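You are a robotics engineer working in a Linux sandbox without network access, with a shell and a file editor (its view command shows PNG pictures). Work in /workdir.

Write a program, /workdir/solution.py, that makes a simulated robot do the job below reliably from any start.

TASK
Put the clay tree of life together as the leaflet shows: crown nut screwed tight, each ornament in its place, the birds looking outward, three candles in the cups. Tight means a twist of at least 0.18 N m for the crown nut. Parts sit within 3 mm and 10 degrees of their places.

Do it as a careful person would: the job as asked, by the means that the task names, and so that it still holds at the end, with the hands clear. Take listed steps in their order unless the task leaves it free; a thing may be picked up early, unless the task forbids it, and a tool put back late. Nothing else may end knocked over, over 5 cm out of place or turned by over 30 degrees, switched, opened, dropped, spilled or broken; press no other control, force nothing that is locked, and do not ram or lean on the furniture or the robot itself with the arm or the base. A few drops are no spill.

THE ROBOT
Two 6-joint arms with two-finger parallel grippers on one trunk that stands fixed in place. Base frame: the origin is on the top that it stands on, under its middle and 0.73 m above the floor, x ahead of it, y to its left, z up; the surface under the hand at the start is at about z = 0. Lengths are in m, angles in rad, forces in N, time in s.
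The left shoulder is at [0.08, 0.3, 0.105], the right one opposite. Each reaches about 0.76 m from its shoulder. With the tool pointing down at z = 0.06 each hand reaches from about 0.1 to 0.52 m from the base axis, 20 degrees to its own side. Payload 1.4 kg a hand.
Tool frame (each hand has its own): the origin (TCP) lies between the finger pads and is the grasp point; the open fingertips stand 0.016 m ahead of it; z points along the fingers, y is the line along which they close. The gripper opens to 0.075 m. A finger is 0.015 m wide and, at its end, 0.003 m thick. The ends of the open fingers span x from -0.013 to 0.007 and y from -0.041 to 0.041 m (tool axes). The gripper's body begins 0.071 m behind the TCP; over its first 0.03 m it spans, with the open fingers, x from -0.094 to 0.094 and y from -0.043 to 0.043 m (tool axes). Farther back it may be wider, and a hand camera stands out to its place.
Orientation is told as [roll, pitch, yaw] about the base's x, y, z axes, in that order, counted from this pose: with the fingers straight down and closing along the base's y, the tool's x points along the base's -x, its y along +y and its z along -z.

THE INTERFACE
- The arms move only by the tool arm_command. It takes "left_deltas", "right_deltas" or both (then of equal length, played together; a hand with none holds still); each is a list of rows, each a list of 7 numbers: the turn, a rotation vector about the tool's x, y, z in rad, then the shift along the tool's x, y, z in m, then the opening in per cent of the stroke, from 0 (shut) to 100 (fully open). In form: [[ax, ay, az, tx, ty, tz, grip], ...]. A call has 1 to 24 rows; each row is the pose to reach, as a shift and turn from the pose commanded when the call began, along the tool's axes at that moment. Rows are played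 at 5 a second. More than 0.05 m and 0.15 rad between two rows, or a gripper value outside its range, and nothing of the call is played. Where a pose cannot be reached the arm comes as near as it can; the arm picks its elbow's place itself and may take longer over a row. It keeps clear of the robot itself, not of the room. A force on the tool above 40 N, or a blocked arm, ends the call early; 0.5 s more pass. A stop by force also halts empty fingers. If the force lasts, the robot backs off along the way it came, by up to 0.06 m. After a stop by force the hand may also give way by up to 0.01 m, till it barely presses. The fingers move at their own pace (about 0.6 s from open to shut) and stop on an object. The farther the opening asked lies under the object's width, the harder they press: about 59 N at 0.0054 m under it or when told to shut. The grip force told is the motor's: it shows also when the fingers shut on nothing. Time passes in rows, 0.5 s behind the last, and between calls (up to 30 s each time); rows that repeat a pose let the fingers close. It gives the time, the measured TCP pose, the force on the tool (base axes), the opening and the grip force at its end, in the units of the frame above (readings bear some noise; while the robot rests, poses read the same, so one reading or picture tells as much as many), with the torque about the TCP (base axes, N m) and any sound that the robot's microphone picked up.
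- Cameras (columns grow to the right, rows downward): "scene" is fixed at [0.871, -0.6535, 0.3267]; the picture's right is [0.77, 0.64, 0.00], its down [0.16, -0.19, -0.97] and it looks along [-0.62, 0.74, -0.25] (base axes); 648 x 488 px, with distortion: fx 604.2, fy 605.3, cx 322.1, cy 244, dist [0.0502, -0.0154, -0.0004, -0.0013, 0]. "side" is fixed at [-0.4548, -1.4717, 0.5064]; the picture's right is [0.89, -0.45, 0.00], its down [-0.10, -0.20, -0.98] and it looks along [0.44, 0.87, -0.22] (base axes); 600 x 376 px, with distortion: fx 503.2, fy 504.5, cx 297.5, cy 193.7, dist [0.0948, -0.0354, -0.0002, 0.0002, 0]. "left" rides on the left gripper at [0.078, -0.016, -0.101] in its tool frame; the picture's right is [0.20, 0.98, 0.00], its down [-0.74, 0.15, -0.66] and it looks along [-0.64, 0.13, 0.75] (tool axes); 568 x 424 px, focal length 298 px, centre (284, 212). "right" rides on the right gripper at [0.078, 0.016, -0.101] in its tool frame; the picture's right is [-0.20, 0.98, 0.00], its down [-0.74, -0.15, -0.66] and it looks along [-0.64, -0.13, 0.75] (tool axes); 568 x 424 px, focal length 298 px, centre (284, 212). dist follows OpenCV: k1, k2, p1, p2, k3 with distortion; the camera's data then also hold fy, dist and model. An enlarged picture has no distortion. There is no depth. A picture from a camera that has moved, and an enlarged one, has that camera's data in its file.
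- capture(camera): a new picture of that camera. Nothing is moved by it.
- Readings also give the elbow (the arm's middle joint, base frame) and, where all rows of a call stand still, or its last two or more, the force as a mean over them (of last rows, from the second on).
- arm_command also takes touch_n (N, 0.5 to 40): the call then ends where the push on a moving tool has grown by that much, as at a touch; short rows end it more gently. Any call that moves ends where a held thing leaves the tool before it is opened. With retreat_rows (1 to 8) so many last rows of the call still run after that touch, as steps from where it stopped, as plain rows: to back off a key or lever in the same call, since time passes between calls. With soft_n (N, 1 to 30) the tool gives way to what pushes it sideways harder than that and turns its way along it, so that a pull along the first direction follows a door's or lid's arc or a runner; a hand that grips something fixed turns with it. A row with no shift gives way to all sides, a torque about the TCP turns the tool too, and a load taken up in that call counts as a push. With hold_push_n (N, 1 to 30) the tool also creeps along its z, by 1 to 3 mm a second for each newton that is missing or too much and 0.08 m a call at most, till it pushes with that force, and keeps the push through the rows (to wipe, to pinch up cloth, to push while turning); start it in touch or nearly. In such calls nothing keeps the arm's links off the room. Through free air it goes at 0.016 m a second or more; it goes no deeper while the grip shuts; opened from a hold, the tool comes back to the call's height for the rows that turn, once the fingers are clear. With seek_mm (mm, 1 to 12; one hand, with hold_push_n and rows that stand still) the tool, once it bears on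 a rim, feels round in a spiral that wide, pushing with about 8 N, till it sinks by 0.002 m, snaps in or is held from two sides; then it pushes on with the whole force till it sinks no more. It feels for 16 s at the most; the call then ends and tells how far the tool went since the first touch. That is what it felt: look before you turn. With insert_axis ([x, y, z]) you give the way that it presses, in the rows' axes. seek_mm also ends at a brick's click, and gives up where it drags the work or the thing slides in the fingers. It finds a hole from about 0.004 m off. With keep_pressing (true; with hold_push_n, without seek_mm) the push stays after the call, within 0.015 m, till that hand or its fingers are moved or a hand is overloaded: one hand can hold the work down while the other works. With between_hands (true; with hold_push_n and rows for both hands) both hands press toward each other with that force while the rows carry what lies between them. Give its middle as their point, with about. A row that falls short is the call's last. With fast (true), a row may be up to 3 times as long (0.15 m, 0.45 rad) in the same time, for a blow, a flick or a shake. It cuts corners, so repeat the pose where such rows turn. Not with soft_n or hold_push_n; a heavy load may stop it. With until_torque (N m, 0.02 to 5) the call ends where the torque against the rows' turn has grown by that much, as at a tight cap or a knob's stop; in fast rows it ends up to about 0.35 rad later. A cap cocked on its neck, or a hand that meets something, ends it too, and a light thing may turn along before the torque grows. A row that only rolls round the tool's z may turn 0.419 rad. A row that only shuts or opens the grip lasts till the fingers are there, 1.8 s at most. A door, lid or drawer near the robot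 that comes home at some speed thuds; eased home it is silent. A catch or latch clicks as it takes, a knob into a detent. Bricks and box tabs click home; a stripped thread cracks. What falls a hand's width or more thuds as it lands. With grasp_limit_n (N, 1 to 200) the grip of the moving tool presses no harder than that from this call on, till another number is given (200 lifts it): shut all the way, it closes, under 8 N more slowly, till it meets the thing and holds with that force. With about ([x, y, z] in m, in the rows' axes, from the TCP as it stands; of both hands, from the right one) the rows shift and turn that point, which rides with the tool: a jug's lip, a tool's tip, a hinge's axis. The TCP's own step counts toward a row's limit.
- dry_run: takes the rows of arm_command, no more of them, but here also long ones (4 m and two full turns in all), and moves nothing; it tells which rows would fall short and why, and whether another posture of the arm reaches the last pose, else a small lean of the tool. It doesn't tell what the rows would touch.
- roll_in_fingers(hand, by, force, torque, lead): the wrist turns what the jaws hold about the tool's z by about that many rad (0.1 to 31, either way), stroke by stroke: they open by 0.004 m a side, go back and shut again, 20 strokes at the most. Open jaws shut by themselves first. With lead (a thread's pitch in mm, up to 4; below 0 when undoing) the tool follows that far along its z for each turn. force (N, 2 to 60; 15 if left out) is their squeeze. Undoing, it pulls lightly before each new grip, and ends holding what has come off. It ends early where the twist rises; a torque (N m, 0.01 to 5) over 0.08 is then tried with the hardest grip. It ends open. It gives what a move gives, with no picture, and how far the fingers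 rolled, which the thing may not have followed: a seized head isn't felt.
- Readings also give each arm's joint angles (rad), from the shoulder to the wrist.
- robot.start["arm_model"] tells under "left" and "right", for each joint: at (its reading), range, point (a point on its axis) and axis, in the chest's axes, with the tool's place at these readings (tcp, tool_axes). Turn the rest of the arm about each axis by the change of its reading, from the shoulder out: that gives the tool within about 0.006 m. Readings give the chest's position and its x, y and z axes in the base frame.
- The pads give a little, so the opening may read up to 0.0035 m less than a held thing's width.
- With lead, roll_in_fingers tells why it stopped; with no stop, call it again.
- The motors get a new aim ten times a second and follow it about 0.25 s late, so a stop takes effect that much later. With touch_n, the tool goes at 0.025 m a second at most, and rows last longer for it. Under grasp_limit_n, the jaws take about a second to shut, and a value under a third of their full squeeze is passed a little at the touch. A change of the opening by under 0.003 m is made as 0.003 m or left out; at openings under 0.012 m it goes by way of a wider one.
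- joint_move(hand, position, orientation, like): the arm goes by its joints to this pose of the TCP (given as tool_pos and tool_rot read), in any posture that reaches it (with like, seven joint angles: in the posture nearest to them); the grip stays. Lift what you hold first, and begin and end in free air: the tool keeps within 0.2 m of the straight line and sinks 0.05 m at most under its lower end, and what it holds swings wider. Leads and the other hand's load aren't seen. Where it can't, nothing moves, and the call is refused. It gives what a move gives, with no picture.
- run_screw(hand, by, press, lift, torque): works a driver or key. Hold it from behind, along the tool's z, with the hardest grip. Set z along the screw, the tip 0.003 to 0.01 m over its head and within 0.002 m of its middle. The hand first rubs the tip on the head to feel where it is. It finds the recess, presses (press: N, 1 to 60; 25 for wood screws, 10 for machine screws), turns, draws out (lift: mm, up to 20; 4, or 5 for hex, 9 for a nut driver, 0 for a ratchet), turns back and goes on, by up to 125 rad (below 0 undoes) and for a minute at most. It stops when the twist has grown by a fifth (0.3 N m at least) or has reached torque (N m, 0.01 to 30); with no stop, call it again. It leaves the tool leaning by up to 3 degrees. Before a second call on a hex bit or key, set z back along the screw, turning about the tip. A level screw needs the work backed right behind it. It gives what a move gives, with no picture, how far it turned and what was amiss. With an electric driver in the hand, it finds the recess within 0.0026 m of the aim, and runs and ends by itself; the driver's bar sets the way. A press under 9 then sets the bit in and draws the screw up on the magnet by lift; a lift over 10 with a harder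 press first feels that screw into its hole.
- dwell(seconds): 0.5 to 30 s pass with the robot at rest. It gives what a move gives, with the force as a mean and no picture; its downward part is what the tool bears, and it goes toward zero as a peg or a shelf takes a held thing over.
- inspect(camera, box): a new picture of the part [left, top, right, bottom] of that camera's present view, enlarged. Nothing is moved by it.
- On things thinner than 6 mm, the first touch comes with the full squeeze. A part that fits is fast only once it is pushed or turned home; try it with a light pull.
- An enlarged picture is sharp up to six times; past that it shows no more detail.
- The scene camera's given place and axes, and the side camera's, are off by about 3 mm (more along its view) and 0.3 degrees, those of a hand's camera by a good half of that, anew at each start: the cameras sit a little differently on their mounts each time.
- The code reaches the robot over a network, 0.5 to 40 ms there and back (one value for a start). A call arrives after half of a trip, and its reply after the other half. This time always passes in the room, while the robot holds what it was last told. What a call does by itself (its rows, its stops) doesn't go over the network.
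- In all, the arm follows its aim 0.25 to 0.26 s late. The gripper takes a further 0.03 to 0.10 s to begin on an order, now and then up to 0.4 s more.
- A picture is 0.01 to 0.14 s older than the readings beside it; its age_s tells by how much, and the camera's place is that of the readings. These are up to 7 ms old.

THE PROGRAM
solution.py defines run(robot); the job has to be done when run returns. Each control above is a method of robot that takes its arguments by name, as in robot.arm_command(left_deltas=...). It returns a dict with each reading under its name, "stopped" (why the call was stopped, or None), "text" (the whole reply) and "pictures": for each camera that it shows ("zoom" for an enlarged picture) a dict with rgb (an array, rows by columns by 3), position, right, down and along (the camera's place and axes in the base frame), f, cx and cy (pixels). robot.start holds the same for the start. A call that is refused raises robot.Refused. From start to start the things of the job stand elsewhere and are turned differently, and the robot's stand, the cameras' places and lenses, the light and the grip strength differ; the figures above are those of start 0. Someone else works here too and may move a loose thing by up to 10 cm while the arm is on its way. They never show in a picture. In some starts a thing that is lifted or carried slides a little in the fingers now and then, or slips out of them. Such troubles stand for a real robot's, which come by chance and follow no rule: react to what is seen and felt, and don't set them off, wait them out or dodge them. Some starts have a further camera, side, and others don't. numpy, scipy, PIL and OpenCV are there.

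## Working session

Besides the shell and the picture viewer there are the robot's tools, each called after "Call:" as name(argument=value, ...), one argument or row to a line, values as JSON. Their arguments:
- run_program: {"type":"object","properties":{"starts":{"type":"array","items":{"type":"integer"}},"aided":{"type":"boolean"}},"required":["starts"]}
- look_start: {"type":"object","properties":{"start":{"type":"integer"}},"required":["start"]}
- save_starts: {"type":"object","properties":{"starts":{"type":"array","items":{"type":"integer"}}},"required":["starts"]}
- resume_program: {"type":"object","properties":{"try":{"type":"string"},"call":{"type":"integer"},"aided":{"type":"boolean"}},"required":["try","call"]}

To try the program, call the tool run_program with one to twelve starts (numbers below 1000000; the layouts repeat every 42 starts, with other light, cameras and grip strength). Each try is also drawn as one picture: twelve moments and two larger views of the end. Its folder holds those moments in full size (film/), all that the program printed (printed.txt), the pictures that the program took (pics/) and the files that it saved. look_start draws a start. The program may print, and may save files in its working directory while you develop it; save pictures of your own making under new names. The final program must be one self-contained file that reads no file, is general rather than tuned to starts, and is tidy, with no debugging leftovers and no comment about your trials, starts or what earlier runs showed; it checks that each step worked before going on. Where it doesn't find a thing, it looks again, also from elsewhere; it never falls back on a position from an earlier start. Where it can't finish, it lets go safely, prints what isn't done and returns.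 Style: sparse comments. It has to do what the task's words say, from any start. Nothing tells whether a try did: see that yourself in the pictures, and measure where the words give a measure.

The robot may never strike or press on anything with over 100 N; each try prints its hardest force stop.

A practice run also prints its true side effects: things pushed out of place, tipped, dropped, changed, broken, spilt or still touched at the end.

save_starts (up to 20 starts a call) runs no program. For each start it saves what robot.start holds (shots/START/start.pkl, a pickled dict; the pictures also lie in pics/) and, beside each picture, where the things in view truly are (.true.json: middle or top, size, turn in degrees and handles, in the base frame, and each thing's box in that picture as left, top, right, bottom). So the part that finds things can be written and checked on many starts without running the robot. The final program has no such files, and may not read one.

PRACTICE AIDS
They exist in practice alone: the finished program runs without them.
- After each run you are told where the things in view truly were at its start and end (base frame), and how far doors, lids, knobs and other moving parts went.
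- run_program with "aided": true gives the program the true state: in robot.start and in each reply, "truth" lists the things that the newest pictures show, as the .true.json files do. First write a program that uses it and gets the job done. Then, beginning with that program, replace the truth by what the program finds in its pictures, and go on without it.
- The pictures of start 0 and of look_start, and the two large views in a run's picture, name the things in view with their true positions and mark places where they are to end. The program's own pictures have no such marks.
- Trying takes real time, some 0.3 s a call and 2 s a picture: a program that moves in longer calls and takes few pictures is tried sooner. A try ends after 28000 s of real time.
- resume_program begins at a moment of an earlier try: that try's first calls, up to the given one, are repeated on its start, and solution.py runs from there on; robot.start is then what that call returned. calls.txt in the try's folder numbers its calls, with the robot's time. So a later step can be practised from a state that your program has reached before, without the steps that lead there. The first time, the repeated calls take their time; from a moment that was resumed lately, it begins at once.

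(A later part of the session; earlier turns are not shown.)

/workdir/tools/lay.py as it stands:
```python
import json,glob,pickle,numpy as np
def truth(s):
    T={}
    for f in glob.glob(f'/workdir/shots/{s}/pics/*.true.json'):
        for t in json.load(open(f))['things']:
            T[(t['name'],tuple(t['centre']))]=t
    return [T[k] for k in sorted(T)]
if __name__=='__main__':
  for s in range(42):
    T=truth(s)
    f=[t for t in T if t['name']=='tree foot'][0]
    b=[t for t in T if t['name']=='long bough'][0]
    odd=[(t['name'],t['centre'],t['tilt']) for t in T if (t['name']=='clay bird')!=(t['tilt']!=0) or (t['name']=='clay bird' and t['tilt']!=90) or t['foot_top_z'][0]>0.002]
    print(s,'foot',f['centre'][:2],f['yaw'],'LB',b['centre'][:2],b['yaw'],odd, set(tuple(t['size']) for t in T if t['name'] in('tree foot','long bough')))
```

```bash
cd /workdir && cat src/c_vision.py
```

```text
# ---------------------------------------------------------------- pictures

# Typical (red - green, green - blue) of each colour, as shares of the brightest channel.
TINTS = {BLUE: [(-0.1, -0.5), (-0.06, -0.28), (0.1, -0.25)], PINK: [(0.72, -0.28), (0.42, -0.2), (0.75, -0.13)],
         GREEN: [(-0.5, 0.52), (-0.28, 0.3), (-0.22, 0.52)], RED: [(0.73, 0.04), (0.48, 0.03), (0.73, 0.09)],
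         ORANGE: [(0.62, 0.25), (0.5, 0.24)], YELLOW: [(0.05, 0.65), (0.02, 0.5), (0.2, 0.52), (0.35, 0.48), (0.48, 0.42)],
         TEAL: [(-0.58, -0.03), (-0.33, 0.0)], PURPLE: [(0.37, -0.54), (0.36, -0.38)],
         WOOD: [(0.32, 0.25), (0.22, 0.29), (0.1, 0.28), (0.25, 0.17)], GREY: [(0, 0), (0.1, 0.1), (-0.12, 0.08), (0.17, 0.03)]}


def tint_table():
    """For each hue and saturation, how far it belongs to each colour."""
    grid = np.stack(np.meshgrid(*[np.linspace(-1, 1, 129)] * 2, indexing="ij"), -1)
    far = np.stack([((grid[..., None, :] - np.array(TINTS[c])) ** 2).sum(-1).min(-1) for c in sorted(TINTS)], -1)
    like = np.exp(-(far - far.min(-1, keepdims=True)) / 0.008)
    return (like / like.sum(-1, keepdims=True)).astype(np.float32)


def likeness_table():
    """How well one colour may pass for another in shade or glare; the last row is for no colour."""
    table = np.diag(np.arange(METAL + 2) < WOOD).astype(float)
    for a, b, share in ((ORANGE, YELLOW, 0.5), (ORANGE, RED, 0.5), (PINK, RED, 0.5), (GREEN, TEAL, 0.3), (BLUE, PURPLE, 0.3)):
        table[a, b] = table[b, a] = share
    return table


TINT_TABLE, ALIKE = tint_table(), likeness_table()


def tint(rgb, wood=(255, 1.0)):
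    """Indices into the tint table. Bright orange pales to the colour of wood, but stays redder than wood as bright."""
    top = rgb.max(-1) + 3
    red, yellow = ((rgb[..., k] - rgb[..., k + 1]) / top for k in (0, 1))
    pale = (top > wood[0]) & (red > wood[1] + 0.055 - 0.001 * (top - wood[0])) & (red < 0.56) & (np.abs(yellow - 0.28) < 0.14)
    return tuple((64 * np.where(pale, orange, v) + 64.5).astype(int) for v, orange in zip((red, yellow), TINTS[ORANGE][0]))


def wood_tone(rgb):
    """The usual brightness of the wood in a picture, and its redness at that brightness."""
    wood = rgb[TINT_TABLE[tint(rgb)][..., WOOD] > 0.5]
    if len(wood) < 200:
        return 255, 1.0
    level = np.sort(wood[:, 0])[len(wood) // 2]
    wood = wood[np.abs(wood[:, 0] - level) < 8]
    return max(level, 170), max(np.percentile(1 - wood[:, 1] / wood[:, 0], 80), 0.11)


def membership(rgb, colour, wood):
    """How far pixels (floats) are of this colour, from 0 to 1."""
    a, b = tint(rgb, wood)
    share = TINT_TABLE[a, b, np.minimum(colour, GREY)]
    return np.where(colour == DARK, np.clip((95 - rgb.max(-1)) / 30, 0, 1) * TINT_TABLE[a, b, WOOD:].sum(-1), share)


class View:
    """A picture with its camera. Slack is how far (m) things may show off their true places."""
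    hands = []

    def __init__(self, picture):
        self.rgb = np.asarray(picture["rgb"], np.float32)
        self.wood = wood_tone(self.rgb[::6, ::6])
        axes = np.array([picture[k] for k in ("right", "down", "along")]).T
        self.pose, self.slack = pose(Rotation.from_matrix(axes).as_matrix(), picture["position"]), 5e-5
        self.f = float(picture["f"])
        self.centre = np.array([picture["cx"], picture["cy"]], float)
        self.size = np.array(self.rgb.shape[1::-1])

    def pixels(self, X):
        """Where points of the camera's frame show."""
        return self.centre + self.f * X[..., :2] / np.maximum(X[..., 2:], 1e-3)

    def project(self, X):
        return self.pixels(apply(inv(self.pose), X))

    def rays(self, uv):
        return np.concatenate([(uv - self.centre) / self.f, np.ones(uv.shape[:-1] + (1,))], -1)

    def direction(self, uv):
        return unit(self.rays(uv) @ self.pose[:3, :3].T)

    def scale(self, X):
        """Pixels to the metre at a point."""
        return self.f / max(apply(inv(self.pose), X)[2], 0.06)

    def holds(self, uv, border=2):
        return ((uv > border) & (uv < self.size - border)).all(-1)

    def sample(self, uv):
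        at = (uv - 0.5).astype(np.float32)
        return cv2.remap(self.rgb, at[..., 0], at[..., 1], cv2.INTER_LINEAR, borderMode=cv2.BORDER_REPLICATE)


class Outline:
    """One piece as a camera sees it."""

    def __init__(self, view, piece, T):
        X = apply(T, piece.points)
        self.colour = piece.colour
        self.whole = X[:, 2].min() > 0.01
        uv = view.pixels(X)
        self.low, self.high = uv.min(0), uv.max(0)
        self.shown = X[:, 2].max() > 0.01 and (self.high > 0).all() and (self.low < view.size).all()
        if self.shown:
            order = cv2.convexHull(uv.astype(np.float32), returnPoints=False)[:, 0]
            self.corners, self.polygon = X[order], uv[order]
            normals = piece.planes[:, :3] @ T[:3, :3].T
            offset = piece.planes[:, 3] - normals @ T[:3, 3]
            nearness = -normals / np.where(offset == 0, 1e-9, offset)[:, None]
            self.front, self.back = nearness[offset > 0].T, nearness[offset <= 0].T
            self.shown = self.front.size > 0

    def samples(self, step):
        edges = np.roll(self.polygon, -1, 0) - self.polygon
        length = np.linalg.norm(edges, axis=1)
        ends = np.cumsum(length)
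        at = np.arange(step / 2, ends[-1], step)
        k = np.searchsorted(ends, at)
        part = 1 - (ends[k] - at) / length[k]
        X = self.corners[k] + part[:, None] * (self.corners[(k + 1) % len(ends)] - self.corners[k])
        return X, edges[k, ::-1] * [1, -1] / length[k, None]


def outlines(view, shape, T):
    T = inv(view.pose) @ T
    return [o for o in (Outline(view, piece, T) for piece in shape) if o.shown]


def first_hit(view, shown, uv):
    """Which of the outlines each pixel shows, or -1."""
    rays = view.rays(uv)
    nearest, who = np.zeros(len(uv)), np.full(len(uv), -1)
    for k, o in enumerate(shown):
        i = np.flatnonzero(((uv >= o.low) & (uv <= o.high)).all(1))
        if len(i):
            w = (rays[i] @ o.front).min(1)
            hit = (w > nearest[i]) & (w > (rays[i] @ o.back).max(1))
            nearest[i[hit]], who[i[hit]] = w[hit], k
    return who


def contour(view, shape, T, others, step):
    """Points of the shape's visible colour borders: place in the camera's frame, outward normal, both colours."""
    own = outlines(view, shape, T)
    parts = [(*o.samples(step), k) for k, o in enumerate(own) if o.whole]
    if not parts:
        return np.zeros((0, 3)), np.zeros((0, 2)), np.zeros(0, int), np.zeros(0, int)
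    X, n = np.vstack([p[0] for p in parts]), np.vstack([p[1] for p in parts])
    owner = np.concatenate([np.full(len(p[0]), p[2]) for p in parts])
    keep = view.holds(view.pixels(X), 4)
    X, n, owner = X[keep], n[keep], owner[keep]
    uv = view.pixels(X)
    shown = own + others
    colours = np.array([o.colour for o in shown] + [-1])
    inner, outer, beyond = first_hit(view, shown, np.vstack([uv - 0.3 * n, uv + 0.7 * n, uv + 3 * n])).reshape(3, -1)
    keep = (inner == owner) & (colours[outer] != colours[owner]) & (colours[beyond] == colours[outer])
    return X[keep], n[keep], colours[owner[keep]], colours[outer[keep]]


def find_borders(view, uv, n, inside, outside, reach):
    """How far along each normal the border truly lies, and how clear it is (0 to 1)."""
    stride = max(1.0, reach / 14)
    half = int(np.ceil(reach / stride)) + 4
    t = np.arange(-half, half + 1) * stride
    rgb = view.sample(uv[:, None] + t[:, None] * n[:, None])
    own = membership(rgb, inside[:, None], view.wood)
    known = (outside >= 0) & (outside < WOOD) & (inside >= GREY)
    own[known] = 1 - membership(rgb[known], outside[known, None], view.wood)
    sums = np.cumsum(own, 1)
    drop = (2 * sums[:, 3:-3] - sums[:, :-6] - sums[:, 6:]) / 3
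    mids = t[3:-3] + stride / 2
    change = np.linalg.norm(rgb[:, 5:-1] + rgb[:, 4:-2] - rgb[:, 3:-3] - rgb[:, 2:-4], axis=2) / 2
    metal = inside == METAL
    drop[metal] = np.minimum(change[metal] / 60, 0.7) * (reach <= 6)
    k = np.argmax(drop * (1 - 0.4 * (mids / t[-1]) ** 2), 1)
    rows = np.arange(len(uv))
    at, clear = mids[k], drop[rows, k]
    if stride == 1:
        fine = np.arange(-3.5, 3.6, 0.5)
        rgb = view.sample(uv[:, None] + (at[:, None] + fine)[..., None] * n[:, None])
        slope = ((rgb[:, 2:] - rgb[:, :-2]) ** 2).sum(2) ** 0.5
        j = 1 + np.argmax((slope * np.exp(-(fine[1:-1] / 3) ** 2))[:, 1:-1], 1)
        a, b, c = slope[rows, j - 1], slope[rows, j], slope[rows, j + 1]
        at = at + fine[j + 1] + 0.5 * np.clip((c - a) / np.maximum(4 * b - 2 * a - 2 * c, 1e-6), -1, 1)
    return at, np.clip(clear, 0, 1)


def information(turns, shifts, R=np.eye(3), lever=np.zeros(3)):
    """Weights of a belief with these spreads (rad, m) along the axes R; lever leads from its pivot to the thing's middle."""
    A = block_diag(R.T, R.T)
    A[3:, :3] = R.T @ np.cross(lever, np.eye(3)).T
    A /= np.r_[np.broadcast_to(turns, 3), np.broadcast_to(shifts, 3)][:, None]
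    return A.T @ A


class Fit:
    """A shape's pose, refined until its borders lie on those of the pictures.
    Each view may also slip sideways by its slack, and show all borders a little too far out or in."""

    def __init__(self, views, kind, T, belief, others, reaches):
        self.pose, self.slips = T, np.zeros((len(views), 3))
        self.weights, self.score = belief, 0.0
        hidden = [view.hands + [o for s, P in others for o in outlines(view, s, P)] for view in views]
        prior = block_diag(belief, *(np.diag(1 / np.square([v.slack, v.slack, 1.5e-4])) for v in views))
        for reach in reaches:
            matches = [m for k, view in enumerate(views) for m in self.match(k, view, kind, hidden[k], reach)]
            if not matches:
                return
            for _ in range(4):
                c = apply(self.pose, kind.centre)
                J, r, clear, noise, wide = (np.concatenate(v) for v in zip(*[self.errors(c, *m) for m in matches]))
                w = clear ** 2 * (clear > 0.25) / (1 + (r / wide) ** 2) ** 2 / noise ** 2
                off = np.r_[gap(T, self.pose)[:3], c - apply(T, kind.centre), self.slips.ravel()]
                spread = inv(J.T @ (J * w[:, None]) + prior)
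                step = -spread @ (J.T @ (w * r) + prior @ off)
                self.pose, self.slips = nudged(self.pose, step[:6], c), self.slips + step[6:].reshape(-1, 3)
        self.weights = inv(spread[:6, :6])
        self.score = float(np.sum((clear > 0.3) * np.exp(-(r / wide) ** 2)) / (len(r) + 8))

    def match(self, k, view, kind, hidden, reach):
        scale = view.scale(apply(self.pose, kind.centre))
        X, n, inside, outside = contour(view, kind.shape, self.pose, hidden, np.clip(scale * kind.radius / 30, 2, 6))
        if len(X) < 8:
            return []
        reach = max(reach * MM * scale, 2.5)
        uv = view.pixels(X) + scale * self.slips[k, :2]
        at, clear = find_borders(view, uv, n, inside, outside, reach)
        slip = np.zeros((len(X), self.slips.size))
        slip[:, 3 * k:3 * k + 3] = scale * np.c_[n, np.ones(len(X))]
        return [(view, apply(inv(self.pose) @ view.pose, X), n, slip, (uv * n).sum(1) + at, clear, reach)]

    def errors(self, c, view, local, n, slip, goal, clear, reach):
        P = apply(self.pose, local)
        X = apply(inv(view.pose), P)
        g = np.c_[n, -(n * X[:, :2]).sum(1) / X[:, 2]] * (view.f / X[:, 2:]) @ view.pose[:3, :3].T
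        r = (view.pixels(X) * n).sum(1) + slip @ self.slips.ravel() - goal
        one = np.ones(len(r))
        return np.c_[np.cross(P - c, g), g, slip], r, clear, one * max(1.5, reach / 3), one * max(1.5, reach / 2)


# ---------------------------------------------------------------- finding things

def painted(view, items, shrink, border=0):
    """The colour that each pixel of a shrunk picture from above should have, or -1; items are shapes with poses."""
    canvas = np.full(view.size[::-1] // shrink + 2 * border, -1, np.int16)
    to_camera = inv(view.pose)
    for piece, X in sorted(((p, apply(T, p.points)) for shape, T in items for p in shape), key=lambda p: p[1][:, 2].max()):
        X = apply(to_camera, X)
        if X[:, 2].min() > 0.01:
            corners = cv2.convexHull(np.round((view.pixels(X) / shrink + border - 0.5) * 8).astype(np.int32))
            cv2.fillConvexPoly(canvas, corners, int(piece.colour), shift=3)
    return canvas


def grown(mask, radius):
    return cv2.distanceTransform((~mask).astype(np.uint8), cv2.DIST_L2, 3) <= radius


class Patch:
    """Coloured pixels that hang together in a shrunk picture."""

    def __init__(self, view, shrink, colours, covered, mask):
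        self.view, self.shrink, self.colours, self.covered, self.mask = view, shrink, colours, covered, mask
        self.pixels = (np.argwhere(mask)[:, ::-1] + 0.5) * shrink
        self.middle = self.pixels.mean(0)
        self.point = meet([view], [self.middle], 0.018)
        self.area = len(self.pixels) * (shrink / view.scale(self.point)) ** 2

    def might_be(self, kind):
        share = ALIKE[kind.colour, self.colours[self.mask]].mean()
        return share > 0.25 and 0.18 < self.area / kind.area < 3.5

    def match(self, kind, T, slip=None):
        """How well a kind in this pose covers the patch, and where its middle then shows.
        It is shifted by the slip (m) if one is given, else onto the patch."""
        canvas, middle = painted(self.view, [(kind.shape, T)], self.shrink, 40), apply(T, kind.centre)
        v, u = np.nonzero(canvas >= 0)
        own, u, v = canvas[v, u], u - 40, v - 40
        shift = np.zeros(2) if slip is None else slip * self.view.scale(middle) / self.shrink
        for again in range(3 * (slip is None), -1, -1):
            x, y = u + round(shift[0]), v + round(shift[1])
            i = np.flatnonzero((x >= 0) & (y >= 0) & (x < self.mask.shape[1]) & (y < self.mask.shape[0]))
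            inside = self.mask[y[i], x[i]].sum()
            i = i[~self.covered[y[i], x[i]] & (own[i] < WOOD)]
            if again and len(i):
                shift = self.middle / self.shrink - 0.5 - [u[i].mean(), v[i].mean()]
        score = ALIKE[own[i], self.colours[y[i], x[i]]].sum() / max(len(i) + len(self.pixels) - inside, 0.6 * len(u), 1)
        return score, self.view.project(middle) + shift * self.shrink


def find_patches(view, known, screens, shrink, scale):
    """The patches that neither known things explain nor screens cover, the largest first.
    A motley patch may be two things, so each of its main colours counts as a patch too."""
    size = view.size // shrink
    rgb = view.rgb[shrink // 2::shrink, shrink // 2::shrink][:size[1], :size[0]]
    colours = np.where(rgb.max(-1) > 28, TINT_TABLE[tint(rgb, view.wood)].argmax(-1), GREY)
    reach, expected = scale * MM / shrink, painted(view, known, shrink)
    covered = grown(painted(view, screens, shrink) >= 0, 2 * reach)
    for colour in range(WOOD):
        covered |= grown(ALIKE[expected, colour] >= 0.5, 7 * reach) & (colours == colour)
    spare = (colours < WOOD) & ~covered
    spare &= grown(~grown(~spare, max(reach, 1)), 2 * reach + 1)
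    count, labels = cv2.connectedComponents(grown(spare, 1.5 * reach).astype(np.uint8))
    found = []
    for mask in (spare & (labels == k) for k in range(1, count)):
        shares = np.bincount(colours[mask], minlength=WOOD) / max(mask.sum(), 1)
        parts = [mask & (colours == c) for c in range(WOOD) if 0.2 < shares[c] < 0.75]
        found += [Patch(view, shrink, colours, covered | mask & ~part, part) for part in [mask] + parts if part.sum() > 12]
    return sorted((p for p in found if p.area > 1e-4), key=lambda p: -p.area)


def meet(views, pixels, height):
    """The point nearest to the pixels' rays; the height only settles what they leave open."""
    A, b = 0.01 * np.outer(EZ, EZ), 0.01 * height * EZ
    for view, uv in zip(views, pixels):
        across = np.eye(3) - np.outer(view.direction(uv), view.direction(uv))
        A, b = A + across, b + across @ view.pose[:3, 3]
    return np.linalg.solve(A + 1e-9 * np.eye(3), b)


def recognise(patches, kinds, others):
    """The kind and pose that best explain patches of one thing in one or more views, after their score."""
    views, guesses, best = [p.view for p in patches], [], (0.0, None, None)
    for kind in kinds:
        for rest in kind.attitudes:
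            height = apply(rest, kind.centre)[2]
            T = shifted(rest, meet(views, [p.middle for p in patches], height) - height * EZ)
            scores, pixels = zip(*[p.match(kind, T) for p in patches])
            T = shifted(T, meet(views, pixels, height) - apply(T, kind.centre))
            guesses.append((np.mean(scores) + 0.02 * (rest[2, 2] > 0.99), kind, T))
    tried = []
    for _, kind, T in sorted(guesses, key=lambda g: -g[0]):
        if len(tried) < 4 and not any(k is kind and kind.apart(T, other) < 0.5 for k, other in tried):
            tried.append((kind, T))
            belief = information([0.1, 0.1, 0.3], [0.01, 0.01, 0.001 if len(views) == 1 else 0.01])
            fit = Fit(views, kind, T, belief, others, (12, 8, 5, 3, 2, 1) if kind.radius > 0.05 else (5, 3, 2, 1))
            score = 0.65 * np.mean([p.match(kind, fit.pose, s[:2])[0] for p, s in zip(patches, fit.slips)]) + 0.35 * fit.score
            best = max(best, (score + 0.03 * (fit.pose[2, 2] > 0.95), kind, fit.pose), key=lambda b: b[0])
    return best


def find_disc(view):
    """Where on the table a picture shows the foot's blue ring round its pink middle, after how clearly it does."""
    spots = np.mgrid[0.04:0.64:0.008, -0.64:0.56:0.008, 0:1].reshape(3, -1).T
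    shares = {colour: membership(view.rgb, np.array(colour), view.wood) for colour in (BLUE, PINK)}
    scores = 0.0
    for colour, r, z, weight in ((PINK, 30, 22, 0.3), (BLUE, 48, 18, 0.35), (BLUE, 66, 16, 0.35), (BLUE, 90, 16, -0.4)):
        uv = view.project(spots[:, None] + np.c_[disc(0, 0, r, 20), np.full(20, z)] * MM)
        at = np.clip(uv, 0, view.size - 1).astype(int)
        scores = scores + weight * (shares[colour][at[..., 1], at[..., 0]] * view.holds(uv)).mean(1)
    return scores.max(), spots[np.argmax(scores)]


def find_board(views, masks, corners, places):
    """Where a pale board with these corners stands; places are tried first, masks tell where the hand shows."""
    share = np.linspace(0.08, 0.92, 7)[:, None, None]
    sides = np.roll(corners, -1, 0) - corners
    rim = (corners + share * sides).reshape(-1, 3)
    outward = np.tile(unit(np.roll(sides, 1, 0)), (len(share), 1))

    def scores(poses, offset):
        total, count = 0.0, 0.3
        X = apply(poses, np.vstack([rim - offset * outward, rim + offset * outward]))
        for view, mask in zip(views, masks):
            local = apply(inv(view.pose), X)
            uv = view.pixels(local)
            at = np.clip(uv, 0, view.size - 1).astype(int)
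            seen = view.holds(uv) & (local[..., 2] > 0.1) & (local[..., 2] < 0.7) & ~mask[at[..., 1], at[..., 0]]
            inner, outer = np.split(view.rgb.min(-1)[at[..., 1], at[..., 0]], 2, axis=1)
            seen = np.logical_and(*np.split(seen, 2, axis=1))
            total, count = total + seen * np.clip(7 * (inner - outer) / (inner + outer + 1), -1, 1), count + seen
        return (total / count).mean(1)

    best = places[np.argmax(scores(places, 0.008))]
    for step, offset in ((0.003, 0.005), (0.001, 0.003)):
        x = np.array(list(itertools.product(range(-4, 5), repeat=3))) * step
        poses = pose(spin(2, 4 * x[:, 2]) @ best[:3, :3], best[:3, 3] + x * [1, 1, 0])
        found = scores(poses, offset)
        best = poses[np.argmax(found)]
    return found.max(), best
```

```bash
cd /workdir && ls runs/026_start35 | grep -v '^d0' | head -50; grep -n -A25 "STRAIGHTEN yellow" runs/026_start35/log.txt | head -80; cat tools/fake.py
```

```text
calls.txt
film
film.png
log.txt
pics
printed.txt
solution.py
state_0408_screw_crown_nut.pkl
state_0601_fill_teal_bird.pkl
state_0632_straighten_teal_bird.pkl
state_0644_fill_yellow_bird.pkl
state_0671_straighten_yellow_bird.pkl
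state_0683_recover_yellow_bird.pkl
state_0696_straighten_yellow_bird.pkl
state_0708_fill_top_candle.pkl
state_0749_fill_left_candle.pkl
state_0779_fill_right_candle.pkl
state_0805_review_foot.pkl
state_0818_end.pkl
322:STRAIGHTEN yellow bird [call 671 t 932 real 958]
323-    stroke right w 8.6 tilt 69 by -90
324-       locate yellow bird 1 0.67 deg [-1.2 -0.1  2. ] mm [-0.2 -1.8  0.6] d135 c673
325-       locate yellow bird 2 0.57 deg [ 1.1  0.3 -0.8] mm [ 0.7  1.1 -0.1] d136 c676
326-    pinch 8.6 -> 8.7 31.8
327-    swivel -91 off [ -3.  -41.1  -0.7] F [-2.2, -26.1, 0.5] T [0.96, -0.22, 2.88] z 179.4
328-       follow_host short bough 1 0.04 deg [-0.  -0.  -1.1] mm [-1.3  2.6 -0.2] d137 c683
329-       anchored short bough 1 0.04 deg [-0.  -0.   0.1] mm [-0.9  0.3 -0.2] d138 c683
330-       sits yellow bird 1 0.15 deg [-0.   3.6  1. ] mm [ 1.9 -0.4  0.4] d139 c683
331-  !! TROUBLE Trouble the yellow bird is not seen on its seat ['run', 'work', 'straighten', 'face', 'verify'] [call 683 t 953 real 1004]
332-RECOVER yellow bird [call 683 t 953 real 1004]
333-    find_foot [call 688 t 966 real 1013]
334-      disc 0.55 [304.   8.   0.]
335-      disc 0.63 [312.  -8.   0.]
336-       spot_foot foot 1 0.6 deg [-0.3  0.1  5.6] mm [5.2 2.7 0.6] d140 c693
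337-       spot_foot foot 1 0.54 deg [-0.7 -0.1 -9.1] mm [ 5.2  2.9 -0.4] d141 c693
338-    check [call 693 t 972 real 1021]
339-       follow_host short bough 1 0.69 deg [-0.  -0.  -0.6] mm [-0.6  1.4  0.2]  c696
340-       anchored short bough 1 0.67 deg [-0.2 -0.2 -0.7] mm [-0.4  1.   0.3]  c696
341-       sits yellow bird 1 0.57 deg [-2.2  0.4  4.7] mm [ 0.7  0.2 -0.4] d142 c696
342:STRAIGHTEN yellow bird [call 696 t 981 real 1026]
343-    stroke left w 14.0 tilt 30 by -52
344-       locate yellow bird 1 0.72 deg [ 0.4 -0.4  2.7] mm [ 1.8 -0.1  0.9] d143 c699
345-       locate yellow bird 2 0.6 deg [0.2 0.4 0. ] mm [0.5 0.6 0.2] d144 c702
346-    pinch 14.0 -> 13.7 15.3
347-    swivel -55 off [ 1.  -0.6  0.5] F [-0.2, 1.3, 1.4] T [0.0, 0.01, 0.03] z 176.3
348-       follow_host short bough 1 0.47 deg [-0.   0.  -0.5] mm [2.7 0.4 0. ]  c708
349-       anchored short bough 1 0.5 deg [-0.  0. -0.] mm [ 0.2 -0.   0.2]  c708
350-       sits yellow bird 1 0.72 deg [-0.6 -0.2  2.3] mm [0.5 0.1 0.6] d145 c708
351-FILL top candle [call 708 t 1000 real 1049]
352-  carry candle [183.9  56.3  34. ] tilt 0 right cost 0.83 w 18.000000000000004 in part 30 on table 30 -> top candle [320.3  -4.4 156.2] [call 708 t 1000 real 1050]
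353-       locate candle 1 0.85 deg [ 0.3 -0.3  0. ] mm [-0.4 -0.4  0.8] d146 c711
354-       locate candle 2 0.84 deg [ 0.4 -0.1  0. ] mm [ 0.2  1.8 -2.3] d147 c713
355-    pinch 18.0 -> 16.8 25.8
356-    bear 25.0 off [ 0.4  0.7 -0.7] tilt 0.1 F [-0.3, 0.1, -0.4] w 16.8
357-       fit_load candle 1 0.77 deg [-1.1  0.1 -0. ] mm [0.5 0.3 3.8] d148 c718
358-    insert [call 718 t 1017 real 1062]
359-    post 2 [-77.1 215.3  83.7] own [-86.5 -82.4 101.3] [call 720 t 1024 real 1071]
360-       follow_host crown nut 2 0.8 deg [ 0.  -0.1 -0. ] mm [-2.5 -1.6  0.1]  c722
361-       anchored crown nut 1 0.77 deg [ 0.  -0.1 -0. ] mm [ 0.5  0.6 -0.5]  c722
362-       anchored crown nut 1 0.75 deg [ 0.2 -0.2 -0. ] mm [-0.5 -0.4 -0. ]  c722
363-       fit_load candle 2 0.88 deg [-0.1  0.3  0. ] mm [ 0.6 -0.3  0.3] d149 c722
364-    bear 19.5 off [-0.5 -2.5 -1.3] tilt 0.6 F [1.0, 1.7, 1.2] w 16.8
365-       anchored crown nut 1 0.72 deg [ 0.  -0.1 -0. ] mm [1.  0.3 0.1]  c725
366-       anchored crown nut 1 0.79 deg [ 0.1 -0.3 -0. ] mm [-0.4 -0.7 -0.1]  c725
367-       fit_load candle 2 0.85 deg [-0.3  0.1  0. ] mm [ 0.5  0.3 -0.4] d151 c725
# kinematic stand-in for the robot, for logic tests. exec after the solution's source.
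import pickle,sys
sys.path.insert(0,'/workdir/tools')
from lay import truth as _truth
_RGB={BLUE:(50,65,140),PINK:(200,55,105),GREEN:(45,115,55),RED:(180,45,38),ORANGE:(215,85,30),YELLOW:(200,180,50),TEAL:(50,135,140),PURPLE:(105,45,150),WOOD:(225,200,150),GREY:(215,215,210),DARK:(35,35,35),METAL:(130,125,115)}
_N={'tree foot':'foot','long bough':'long bough','short bough':'short bough','clay pomegranate':'pomegranate','clay cactus':'cactus','clay flower':['pink flower','orange flower'],'clay bird':['teal bird','yellow bird'],'purple candle':'candle','trunk bead':'bead','crown nut':'crown nut'}
def finger0(side,_c={}):
    cuts = [(16, -5.5, 6, 2.2), (-16, -30, 8, 6.5), (-32, -44, 9.5, 12), (-50, -88, 12, 22), (-62, -94, 14, 28)]
    if side not in _c: _c[side]=[Piece(DARK, [(x, side * y, z) for z, x0, x1, thick in pair for x in (x0, x1) for y in (0, thick)]) for pair in zip(cuts, cuts[1:])]
    return _c[side]
def fake_things(K,s):
    import os
    f=f'/workdir/worlds/{s}.pkl'
    if os.path.exists(f): return [Thing(K[n],T) for n,T in pickle.load(open(f,'rb'))]
    LEAF=pickle.load(open('/workdir/tmp/leaflets.pkl','rb')); LEAF[0]=(np.array([0.54,0,0]),1); LEAF[13]=(np.array([0.54,-0.3,0]),1)
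    out=[]; rng=np.random.default_rng(s); cnt={}
    for t in _truth(s):
        n=_N[t['name']]
        if isinstance(n,list): cnt[t['name']]=i=cnt.get(t['name'],s)+1; n=n[i%2]
        k=K[n]; R=spin(2,t['yaw']*DEG)@spin(0,t['tilt']*DEG*(rng.choice([-1,1]) if 'bird' in n else 1))
        out.append(Thing(k,shifted(k.resting(R),[*t['centre'][:2],0])))
    return out+[Thing(K['leaflet'],pose(None,[*LEAF[s][0][:2],0]))]
class Fake:
    class Refused(Exception): pass
    def __init__(f,s,K,seed=0,quiet=False,slip=0.0,shove=0.0):
        f.rng=np.random.default_rng(1000*seed+s); f.K=K; f.things=fake_things(K,s); S=pickle.load(open(f'/workdir/shots/{s}/start.pkl','rb'))
        f.t=0; f.calls=0; f.pics=0; f.arm={}; f.hits=[]; f.events=[]; f.slip=slip; f.shove=shove; f.turned=0; f.squeeze=0; f.tight=False; f.twist=0
        class NR:
            start=S
            def capture(_,camera): return S
        for h in HANDS:
            a=Arm(NR(),h); a.assume(FLAWS+FLAW_SPREAD*f.rng.normal(size=24)*np.r_[[.5]*3,[.8]*3,[.5]*18]); a.cmd=forward(h,a.reading); a.held=None; f.arm[h]=a
        f.scene=View(S['pictures']['scene'])
        f.start=f.reply(); f.start['pictures']={c:f.capture(c)['pictures'][c] for c in ('left','right','scene')}; f.start['truth']=_truth(s)
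    def reply(f,stopped=None):
        r=dict(stopped=stopped,text='',time_s=f.t); f.calls+=1
        for h,a in f.arm.items():
            T=forward(h,a.reading); r[h+'_tool_pos']=T[:3,3].round(4).tolist(); r[h+'_tool_rot']=Rotation.from_matrix(T[:3,:3]@DOWN).as_euler('xyz').round(3).tolist()
            r[h+'_grip_width']=a.opening; r[h+'_ft_force']=r[h+'_mean force']=[0,0,0]; r[h+'_wrist_torque']=[0,0,f.twist]; r[h+'_gripper_force']=0
        return r
    def render(f,camera,box=None):
        f.pics+=1
        a=f.arm.get(camera); v0=a.wide if a else f.scene; told=forward(camera,a.reading)@a.told_lens if a else v0.pose; true=a.tool@a.lens if a else v0.pose
        z=1 if box is None else v0.size[0]/(box[2]-box[0]); c=v0.centre if box is None else (v0.centre-box[:2])*z
        w,h=v0.size; pic=dict(rgb=np.zeros((h//2,w//2,3)),position=told[:3,3],right=told[:3,0],down=told[:3,1],along=told[:3,2],f=v0.f*z/2,cx=c[0]/2,cy=c[1]/2)
        v=View(pic); v.pose=true; rays=v.rays(np.stack(np.meshgrid(np.arange(w//2)+.5,np.arange(h//2)+.5),-1)).astype(np.float32)
        im=np.zeros((h//2,w//2,3),np.float32)+(170,122,78); near=np.zeros(im.shape[:2],np.float32)
        for sh,T in [([slab(GREY,[(0,2),(3,2),(151.5,259),(148.5,259)],-210.5,210.5)] if t.kind.name=='leaflet' else t.kind.shape,t.pose) for t in f.things]+[([Piece(RED,[(15.2*np.cos(a+b),15.2*np.sin(a+b),26+z) for b,z in((-.14,0),(.14,0),(0,2.2),(0,-2.2))]+[(14*np.cos(a),14*np.sin(a),26)]) for a in np.arange(10)*np.pi/5],t.pose) for t in f.things if t.kind.name=='crown nut']+([(finger0(k),T) for k,(_,T) in zip((1,-1),a.fingers())]+a.fingers()[2:] if a else []):
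            for o in outlines(v,sh,T):
                if not o.whole and o.colour!=DARK: continue
                m=np.zeros(near.shape,np.uint8); cv2.fillConvexPoly(m,np.clip((o.polygon-.5)*8,-1e6,1e6).round().astype(np.int32),1,shift=3); i=np.nonzero(m)
                if not len(i[0]): continue
                d=(rays[i]@o.front.astype(np.float32)).min(1); k=(d>near[i])&(d>(rays[i]@o.back.astype(np.float32)).max(1)); i=(i[0][k],i[1][k]); near[i]=d[k]; im[i]=_RGB[o.colour]
        im=cv2.resize(im,(int(w),int(h)),interpolation=cv2.INTER_LINEAR)
        return dict(pic,rgb=im.astype(np.uint8),f=v0.f*z,cx=c[0],cy=c[1],**({} if a else dict(dist=[0]*5,fy=v0.f*z)))
    def capture(f,camera): return dict(pictures={camera:f.render(camera)})
    def inspect(f,camera,box): return dict(pictures={'zoom':f.render(camera,np.array(box,float))})
    def dwell(f,seconds): f.t+=seconds; return f.reply()
    def carry(f,thing,T):
        D=T@inv(thing.pose)
        for t in f.things:
            if t.carried_by(thing): t.pose=D@t.pose
    def seats(f,thing):
        for t in f.things:
            n=t.kind.name
            if t is thing or t.carried_by(thing): continue
            m=thing.kind.name
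            if m in('long bough','bead','short bough','crown nut'):
                if n=='foot': yield t,t.pose@pose(None,[0,0,{'long bough':.0505,'bead':.0763,'short bough':.1122,'crown nut':max(.1382,.144-f.turned/2/np.pi*.001)}[m]])
            elif m=='candle':
                for p in {'long bough':[(.135,0,.038),(-.135,0,.038)],'crown nut':[(0,0,.018)]}.get(n,[]): yield t,t.pose@pose(None,p)
            elif m!='foot':
                for p in {'foot':[(x,y,.0215) for x in(-.036,.036) for y in(-.041,.041)],'long bough':[(.09,0,.0188),(-.09,0,.0188)],'short bough':[(.052,0,.0265),(-.052,0,.0265)]}.get(n,[]): yield t,t.pose@pose(None,p)
    def release(f,a,dropped=False):
        t=a.held[0]; a.held=None; was=t.host; t.host=None
        for host,S in f.seats(t):
            e=t.pose[:3,3]-S[:3,3]
            if norm(e[:2])<0.003 and -0.006<e[2]<(0.1 if t.kind.name in('long bough','bead','short bough') else 0.012) and t.pose[2,2]>0.97:
                yaw=heading(t.pose)
                if 'bough' in t.kind.name: yaw=heading(S)+np.clip(wrap(2*(yaw-heading(S)))/2,-.15,.15)+(np.pi if abs(wrap(yaw-heading(S)))>1.6 else 0)
                f.carry(t,pose(spin(2,yaw),S[:3,3])); t.host=host; was or f.events.append(('seated',t.kind.name,(e*1e3).round(1).tolist())); return
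        low=apply(t.pose,t.kind.points)[:,2].min(); c=t.centre
        if low>0.01: f.events.append(('DROP',t.kind.name,round(low,3))); c=c+f.rng.normal(size=3)*0.02*(t.kind.radius<0.05)
        else: f.events.append(('table',t.kind.name,round(low,4)))
        up=t.pose[2,:3]; k=t.kind
        if k.round and k.shank>0.012 and (low>0.01 or up[2]<0.999): u=unit([up[0]+1e-3,up[1],0])*.98+[0,0,-.1 if up[2]<0 else .1]
        elif 'bird' in k.name: u=EY*np.sign(up[1]+1e-9)
        else: u=EZ if up[2]>0.7 else unit([up[0],up[1],0])
        R=swing(t.pose[:3,:3]@unit(u),EZ)@t.pose[:3,:3]; f.carry(t,shifted(k.resting(R),[c[0],c[1],0]))
    def go(f,a,T,grip=None):
        q,room=inverse(a.hand,T); q=np.clip(q,JOINT_LOW,JOINT_HIGH); lag=FRICTION_LAG; q=q+f.rng.normal(size=6)*6e-4*(np.abs(T-a.cmd).max()>1e-9); a.cmd=T
        a.reading=np.clip(a.reading,q-lag,q+lag); stop=None
        if a.held:
            t,G=a.held; before=heading(t.pose); f.carry(t,a.tool@G)
            if t.kind.name=='crown nut' and t.host:
                f.turned+=wrap(before-heading(t.pose)); over=f.turned-5.8*2*np.pi
                t.pose=pose(spin(2,heading(t.pose)),[*t.host.pose[:2,3],max(.1382,.144-f.turned/2/np.pi*.001)])
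                if over>0:
                    f.turned-=over
                    if f.squeeze>25: P=t.pose; f.carry(t.host,swivelled(t.host.pose,-over)); t.pose=P; f.tight=True; f.twist=0.38
            if f.rng.random()<f.slip and a.tool[2,3]>0.06 and not t.host:
                if f.rng.random()<0.3: f.release(a,True); a.opening=0; stop='the held thing left the tool'
                else: a.held=(t,nudged(G,f.rng.normal(size=6)*[0,.08,0,.002,0,.002],np.zeros(3))); f.events.append(('slid',t.kind.name))
        elif grip and f.rng.random()<f.shove:
            t=min([t for t in f.things if t.kind.colour is not None and t.host is None],key=lambda t:norm(t.centre-a.tool[:3,3]))
            for _ in range(20):
                P=nudged(t.pose,np.r_[0,0,f.rng.normal()*.3,f.rng.uniform(-.07,.07,2),0]); X=apply(P,t.kind.balls)
                if norm(t.centre-a.tool[:3,3])>0.1 and 0.1<P[0,3]<0.5 and distances([u for u in f.things if not u.carried_by(t)],X[None],0.)[0]>0.015: f.carry(t,P); f.events.append(('shoved',t.kind.name)); break
        if grip is not None:
            w=grip*STROKE/100
            if a.held and w>a.opening+0.001: f.release(a)
            if not a.held and w<a.opening:
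                for t in f.things:
                    if t.kind.colour is None: continue
                    X=apply(inv(a.tool)@t.pose,t.kind.field.skin); k=(X[:,2]<0.016)&(X[:,2]>-0.02)&(X[:,0]<0.007)&(X[:,0]>-0.006-(0.016-X[:,2])*0.76)&(np.abs(X[:,1])<a.opening/2+.001)
                    if k.sum()>3 and np.ptp(X[k,1])>w:
                        w=np.ptp(X[k,1])-0.001; off=(X[k,1].max()+X[k,1].min())/2
                        if t.host is None: f.carry(t,shifted(t.pose,-off*a.tool[:3,1]))
                        a.held=(t,inv(a.tool)@t.pose); t.host or f.events.append(('grip',t.kind.name,round(off*1e3,1))); break
            if not a.held or w>a.opening-0.1: a.opening=max(w,a.opening) if (a.held and grip==0 and w==0) else w
        others=[t for t in f.things if not(a.held and t.carried_by(a.held[0]))]
        X,r=a.balls(a.q,a.opening); r=r-np.where(r>0.006,0.005,0)
        for t in others:
            d=distances([t],X[None],r)[0]
            if d<-0.0015: f.hits.append((round(f.t,1),a.hand,t.kind.name,round(d,4)))
        if (X[:,2]-r).min()<-0.002: f.hits.append((round(f.t,1),a.hand,'table',round((X[:,2]-r).min(),4)))
        return stop
    def arm_command(f,left_deltas=None,right_deltas=None,**kw):
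        stop=None; f.squeeze=kw.get('grasp_limit_n',f.squeeze); f.twist=0
        for h,rows in (('left',left_deltas),('right',right_deltas)):
            if rows is None: continue
            a=f.arm[h]; rows=np.array(rows); T0=a.cmd; P=[np.eye(4)]+[pose(turn(r[:3]),r[3:6]) for r in rows]
            if not 1<=len(rows)<=24 or any(norm(gap(A,B)[:3])>(0.45 if kw.get('fast') else 0.15) or norm(gap(A,B)[3:])>(0.15 if kw.get('fast') else 0.05) for A,B in zip(P,P[1:])): raise f.Refused('row too long')
            for D,r in zip(P[1:],rows):
                f.t+=0.2; stop=f.go(a,T0@D,r[6])
                if stop: break
        f.t+=0.5; return f.reply(stop)
    def joint_move(f,hand,position,orientation,like=None):
        f.t+=2.5; f.go(f.arm[hand],pose(Rotation.from_euler('xyz',orientation).as_matrix()@DOWN,position)); return f.reply()
```

```bash
cd /workdir && for s in 2 3 18 15 34 38 39 40 6 7 33 31 37; do echo "== $s"; grep -E "carry|TROUBLE|stand " tmp/b_a/$s.log | tail -18 | cut -c1-170 | uniq -w 60 | tail -7; done
```

```text
== 2
  carry short bough [473.7  76.8  20.8] tilt 0 left cost 1.65 w 33.2 in part 30 on table 30 -> short bough [322.3  67.9 112.2] [call 334 t 394 real 57]
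  carry crown nut [138.7 172.9  17. ] tilt 0 right cost 0.85 w 30.0 in part 30 on table 30 -> crown nut [322.3  67.9 144. ] [call 358 t 413 real 59]
  carry yellow bird [178.5 304.9   7.2] tilt 90 left cost 7.22 w 8.6 in part 90 on table 0 -> free spot [225.2 257.6   7.2] [call 481 t 674 real 67]
  carry yellow bird [213.2 278.1   7.2] tilt 90 left cost 7.24 w 8.6 in part 90 on table 0 -> free spot [158.5 276.8   7.2] [call 495 t 687 real 68]
  carry yellow bird [168.8 255.6   7.2] tilt 90 left cost 7.22 w 8.6 in part 90 on table 0 -> free spot [167.5 368.3   7.2] [call 510 t 705 real 70]
  !! TROUBLE NoWay the teal bird cannot be reached ['<module>', 'run', 'work', 'fill'] [call 524 t 718 real 71]
== 3
  carry pink flower [172.3 156.8  17.7] tilt 0 right cost 0.86 w 29.500000000000004 in part 20 on table 20 -> pink flower [325.   49.4  69. ] [call 234 t 282 real 51]
  carry orange flower [422.4  89.6  17.7] tilt 0 left cost 1.08 w 29.500000000000004 in part 30 on table 30 -> orange flower [ 332.3 -130.4   69. ] [call 258 t 305 real 5
  carry bead [ 440.6 -180.5   18. ] tilt 0 right cost 1.26 w 34.0 in part 20 on table 20 -> bead [328.7 -40.5  76.3] [call 282 t 329 real 56]
  carry short bough [ 419.7 -320.2   20.8] tilt 0 right cost 1.94 w 33.2 in part 20 on table 20 -> short bough [328.7 -40.5 112.2] [call 307 t 355 real 57]
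  carry crown nut [185.7 -54.8  17. ] tilt 0 left cost 0.82 w 30.0 in part 30 on table 30 -> crown nut [328.7 -40.5 144. ] [call 332 t 379 real 59]
  !! TROUBLE NoWay the teal bird cannot be reached ['<module>', 'run', 'work', 'fill'] [call 452 t 632 real 64]
== 18
  carry bead [ 343.  -190.1   18. ] tilt 0 right cost 1.53 w 34.0 in part 30 on table 30 -> bead [267.3 -16.2  76.3] [call 316 t 402 real 63]
  carry short bough [132.3 -29.1  20.8] tilt 0 left cost 1.32 w 33.2 in part 20 on table 20 -> short bough [267.3 -16.2 112.2] [call 341 t 428 real 65]
  carry crown nut [420.8 233.1  36.9] tilt 0 left cost 0.91 w 30.0 in part 30 on table 30 -> crown nut [267.3 -16.2 144. ] [call 366 t 455 real 68]
  !! TROUBLE Trouble the crown nut is not where it was ['carry', 'take', '__enter__', 'hand_at', 'locate'] [call 369 t 462 real 68]
  carry crown nut [ 412.1 -245.    17. ] tilt 0 right cost 1.07 w 30.0 in part 30 on table 30 -> crown nut [267.3 -16.2 144. ] [call 394 t 495 real 72]
  !! TROUBLE NoWay the teal bird cannot be reached ['<module>', 'run', 'work', 'fill'] [call 513 t 748 real 77]
== 15
  carry bead [435.3 214.2  18. ] tilt 0 left cost 1.24 w 34.0 in part 20 on table 20 -> bead [288.   36.5  76.3] [call 329 t 425 real 47]
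  carry short bough [ 458.8 -282.7   20.8] tilt 0 right cost 1.73 w 33.2 in part 20 on table 20 -> short bough [288.   36.5 112.2] [call 353 t 445 real 49]
  carry crown nut [224.8 -69.6  17. ] tilt 0 right cost 1.19 w 30.0 in part 50 on table 50 -> crown nut [288.   36.5 144. ] [call 378 t 471 real 51]
  carry teal bird [363.8 568.    7.2] tilt 90 left cost 4.64 w 8.6 in part 90 on table 0 -> teal bird [293.5  87.3 138.7] [call 501 t 726 real 56]
  carry candle [370.6 -36.   34. ] tilt 0 right cost 2.42 w 18.000000000000004 in part 20 on table 20 -> free spot [142.4 -46.4   0. ] [call 537 t 771 real 66]
  !! TROUBLE NoWay the yellow bird cannot be reached ['<module>', 'run', 'work', 'fill'] [call 551 t 785 real 68]
== 34
  carry short bough [ 390.3 -383.4   20.8] tilt 0 right cost 1.69 w 33.2 in part 20 on table 20 -> short bough [251.8  12.3 112.2] [call 349 t 444 real 52]
  carry crown nut [ 347.7 -217.3   17. ] tilt 0 right cost 1.12 w 30.0 in part 30 on table 30 -> crown nut [251.8  12.3 144. ] [call 374 t 470 real 54]
  !! TROUBLE Trouble the foot is not where it was ['carry', 'insert', 'descend', 'watch'] [call 393 t 490 real 55]
  carry teal bird [316.3 208.6   7.2] tilt 90 left cost 3.29 w 8.6 in part 76 on table 20 -> teal bird [257.5  64.  138.7] [call 521 t 755 real 61]
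  !! TROUBLE NoWay the yellow bird cannot be reached ['<module>', 'run', 'work', 'fill'] [call 566 t 813 real 64]
  carry candle [ 338.7 -151.7   34. ] tilt 0 right cost 2.76 w 18.000000000000004 in part 10 on table 10 -> free spot [ 134.9 -107.6    0. ] [call 645 t 949 real 82]
  !! TROUBLE NoWay the yellow bird cannot be reached ['<module>', 'run', 'work', 'fill'] [call 660 t 967 real 84]
== 38
  carry orange flower [181.9 230.4  17.7] tilt 0 right cost 1.14 w 29.500000000000004 in part 30 on table 30 -> orange flower [287.  -89.7  69. ] [call 315 t 399 real 46]
  carry bead [ 353.  -302.6   18. ] tilt 0 right cost 1.15 w 34.0 in part 20 on table 20 -> bead [287.3   0.3  76.3] [call 339 t 424 real 48]
  carry short bough [ 429.3 -422.    20.8] tilt 0 right cost 1.87 w 33.2 in part 20 on table 20 -> short bough [287.3   0.3 112.2] [call 364 t 450 real 49]
  carry crown nut [ 457.8 -212.7   17. ] tilt 0 right cost 1.04 w 30.0 in part 30 on table 30 -> crown nut [287.3   0.3 144. ] [call 389 t 479 real 52]
  carry teal bird [138.6  92.8   7.2] tilt 90 right cost 3.32 w 8.6 in part 90 on table 0 -> teal bird [293.   51.8 138.7] [call 512 t 723 real 56]
  !! TROUBLE NoWay the yellow bird cannot be reached ['<module>', 'run', 'work', 'fill'] [call 555 t 778 real 60]
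== 39
  carry bead [156.5 -76.1  18. ] tilt 0 right cost 1.03 w 34.0 in part 20 on table 20 -> bead [287.5  -0.   76.3] [call 312 t 397 real 54]
  carry short bough [ 461.6 -120.1   20.8] tilt 0 right cost 1.5 w 33.2 in part 20 on table 20 -> short bough [287.5  -0.  112.2] [call 337 t 423 real 56]
  carry crown nut [ 458.  -272.2   17. ] tilt 0 right cost 1.11 w 30.0 in part 30 on table 30 -> crown nut [287.5  -0.  144. ] [call 362 t 450 real 59]
  carry teal bird [411.9 409.5   7.2] tilt 90 left cost 3.61 w 8.6 in part 76 on table 20 -> teal bird [293.1  52.  138.7] [call 481 t 700 real 64]
  carry candle [175.1 -27.1  34. ] tilt 0 right cost 2.24 w 18.000000000000004 in part 20 on table 20 -> free spot [149.7  -1.4   0. ] [call 517 t 749 real 73]
  !! TROUBLE NoWay the yellow bird cannot be reached ['<module>', 'run', 'work', 'fill'] [call 531 t 762 real 74]
== 40
  carry orange flower [ 312.7 -198.4   17.7] tilt 0 right cost 1.37 w 29.500000000000004 in part 0 on table 0 -> orange flower [288.8 -89.8  69. ] [call 292 t 368 real 46
  carry bead [ 155.4 -129.8   18. ] tilt 0 left cost 1.02 w 34.0 in part 20 on table 20 -> bead [289.    0.2  76.3] [call 316 t 394 real 49]
  carry short bough [ 514.6 -451.8   20.8] tilt 0 right cost 2.1 w 33.2 in part 20 on table 20 -> short bough [289.    0.2 112.2] [call 341 t 419 real 51]
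  carry crown nut [178.7 -28.   17. ] tilt 0 right cost 0.9 w 30.0 in part 30 on table 30 -> crown nut [289.    0.2 144. ] [call 366 t 446 real 54]
  carry teal bird [463.1  60.8   7.2] tilt 90 right cost 6.75 w 8.6 in part 83 on table 10 -> teal bird [294.5  51.8 138.7] [call 486 t 700 real 60]
  !! TROUBLE NoWay the yellow bird cannot be reached ['<module>', 'run', 'work', 'fill'] [call 522 t 749 real 64]
== 6
  carry orange flower [333.7 139.5  17.7] tilt 0 left cost 5.55 w 29.500000000000004 in part 20 on table 20 -> free spot [ 152.5 -199.6    1.6] [call 312 t 418 real 56]
  carry yellow bird [328.3 197.2   7.2] tilt 90 left cost 7.8 w 8.6 in part 76 on table 20 -> free spot [147.6  21.    7.2] [call 327 t 436 real 61]
  carry crown nut [416.1 -84.4  17. ] tilt 0 right cost 2.46 w 30.0 in part 20 on table 20 -> free spot [158.  126.6   0. ] [call 341 t 453 real 66]
  carry crown nut [158.1 126.7  17. ] tilt 0 right cost 2.49 w 30.0 in part 20 on table 20 -> free spot [146.2 142.1   0. ] [call 356 t 472 real 71]
  carry yellow bird [148.5  45.1   7.2] tilt 90 right cost 7.58 w 8.6 in part 90 on table 0 -> free spot [402.5 -93.2   7.2] [call 370 t 483 real 76]
  carry crown nut [145.6 141.7  17. ] tilt 0 right cost 2.48 w 30.0 in part 20 on table 20 -> free spot [145.5 168.    0. ] [call 385 t 502 real 82]
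  !! TROUBLE NoWay the pink flower cannot be reached ['<module>', 'run', 'work', 'fill'] [call 400 t 519 real 86]
== 7
  carry cactus [176.  -66.   27.1] tilt 0 left cost 1.04 w 24.5 in part 10 on table 10 -> back right cactus [328.9 -35.8  21.6] [call 218 t 291 real 30]
  carry long bough [465.1 232.6  31.4] tilt 0 left cost 1.99 w 7.0 in part 30 on table 30 -> long bough [287.9   0.2  50.5] [call 242 t 318 real 32]
  carry pink flower [ 214.9 -174.2   17.7] tilt 0 right cost 1.3 w 29.500000000000004 in part 30 on table 30 -> pink flower [287.7  90.2  69. ] [call 267 t 346 real 34]
  carry yellow bird [ 190.8 -187.2    7.2] tilt 90 right cost 7.18 w 8.6 in part 90 on table 0 -> free spot [176.4 -92.4   7.2] [call 291 t 371 real 40]
  carry yellow bird [164.4 -71.8   7.2] tilt 90 right cost 7.07 w 8.6 in part 90 on table 0 -> free spot [ 150.3 -195.7    7.2] [call 306 t 391 real 45]
  !! TROUBLE NoWay the orange flower cannot be reached ['<module>', 'run', 'work', 'fill'] [call 320 t 403 real 47]
== 33
  !! TROUBLE NoWay no free way for the arm ['insert', 'post', '<genexpr>', 'visit', 'travel'] [call 335 t 445 real 62]
  carry candle [339.6 -89.   34. ] tilt 0 right cost 2.41 w 18.000000000000004 in part 10 on table 10 -> free spot [132.7 -68.6   0. ] [call 351 t 458 real 70]
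  !! TROUBLE NoWay no free way for the arm ['__enter__', 'hand_at', 'visit', 'travel', 'park', 'travel'] [call 351 t 458 real 72]
  !! TROUBLE NoWay no free way to the candle ['move_aside', 'carry', 'take', '__enter__', 'hand_at'] [call 351 t 458 real 72]
  carry candle [339.6 -89.   34. ] tilt 0 left cost 2.73 w 18.000000000000004 in part 20 on table 20 -> free spot [ 160.5 -123.7    0. ] [call 361 t 477 real 77]
  carry teal bird [162.5   3.4   7.2] tilt 90 left cost 7.37 w 8.6 in part 97 on table 10 -> free spot [270.5 244.7   7.2] [call 376 t 497 real 78]
  !! TROUBLE NoWay the orange flower cannot be reached ['<module>', 'run', 'work', 'fill'] [call 391 t 515 real 80]
== 31
  carry foot [ 336.9 -119.9   74.5] tilt 0 right cost 0.72 w 9.000000000000002 in part 20 on table 20 -> foot [300.   0.  -0.] [call 136 t 185 real 27]
  carry pomegranate [203.6 -57.7  22. ] tilt 0 right cost 1.02 w 28.0 in part 10 on table 10 -> front left pomegranate [260.   35.5  21.6] [call 171 t 246 real 30]
  carry pink flower [138.6  62.3  17.7] tilt 0 left cost 4.18 w 29.500000000000004 in part 30 on table 30 -> free spot [308.4 270.1   1.6] [call 195 t 271 real 34]
  !! TROUBLE Trouble the pink flower is not where it was ['move_aside', 'carry', 'set_down', 'locate'] [call 212 t 294 real 34]
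  carry cactus [135.7 -94.8  27.1] tilt 0 left cost 8.64 w 24.5 in part 10 on table 10 -> free spot [144.   40.1   0. ] [call 227 t 314 real 42]
  carry cactus [144.1  40.5  27.1] tilt 0 right cost 8.7 w 24.5 in part 30 on table 30 -> free spot [ 372.7 -190.2    0. ] [call 242 t 332 real 48]
  !! TROUBLE NoWay the pomegranate cannot be reached ['<module>', 'run', 'work', 'fill'] [call 257 t 353 real 49]
== 37
  carry long bough [470.   43.   31.4] tilt 0 left cost 3.35 w 7.0 in part 30 on table 30 -> free spot [ 225.9 -129.6    0. ] [call 173 t 240 real 34]
  carry cactus [274.4 -76.4  27.1] tilt 0 left cost 8.54 w 24.5 in part 20 on table 20 -> free spot [230.8 242.1   0. ] [call 189 t 263 real 42]
  carry long bough [ 226.1 -129.2   31.4] tilt 0 right cost 2.99 w 7.0 in part 20 on table 20 -> free spot [ 324.7 -126.8    0. ] [call 203 t 278 real 47]
  carry long bough [ 324.3 -126.6   31.4] tilt 0 right cost 2.81 w 7.0 in part 20 on table 20 -> free spot [153.1   1.3   0. ] [call 218 t 296 real 53]
  carry long bough [153.1   1.4  31.4] tilt 0 right cost 2.92 w 7.0 in part 20 on table 20 -> free spot [ 322.3 -185.1    0. ] [call 233 t 312 real 59]
  !! TROUBLE NoWay the pomegranate cannot be reached ['<module>', 'run', 'work', 'fill'] [call 247 t 326 real 64]
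```

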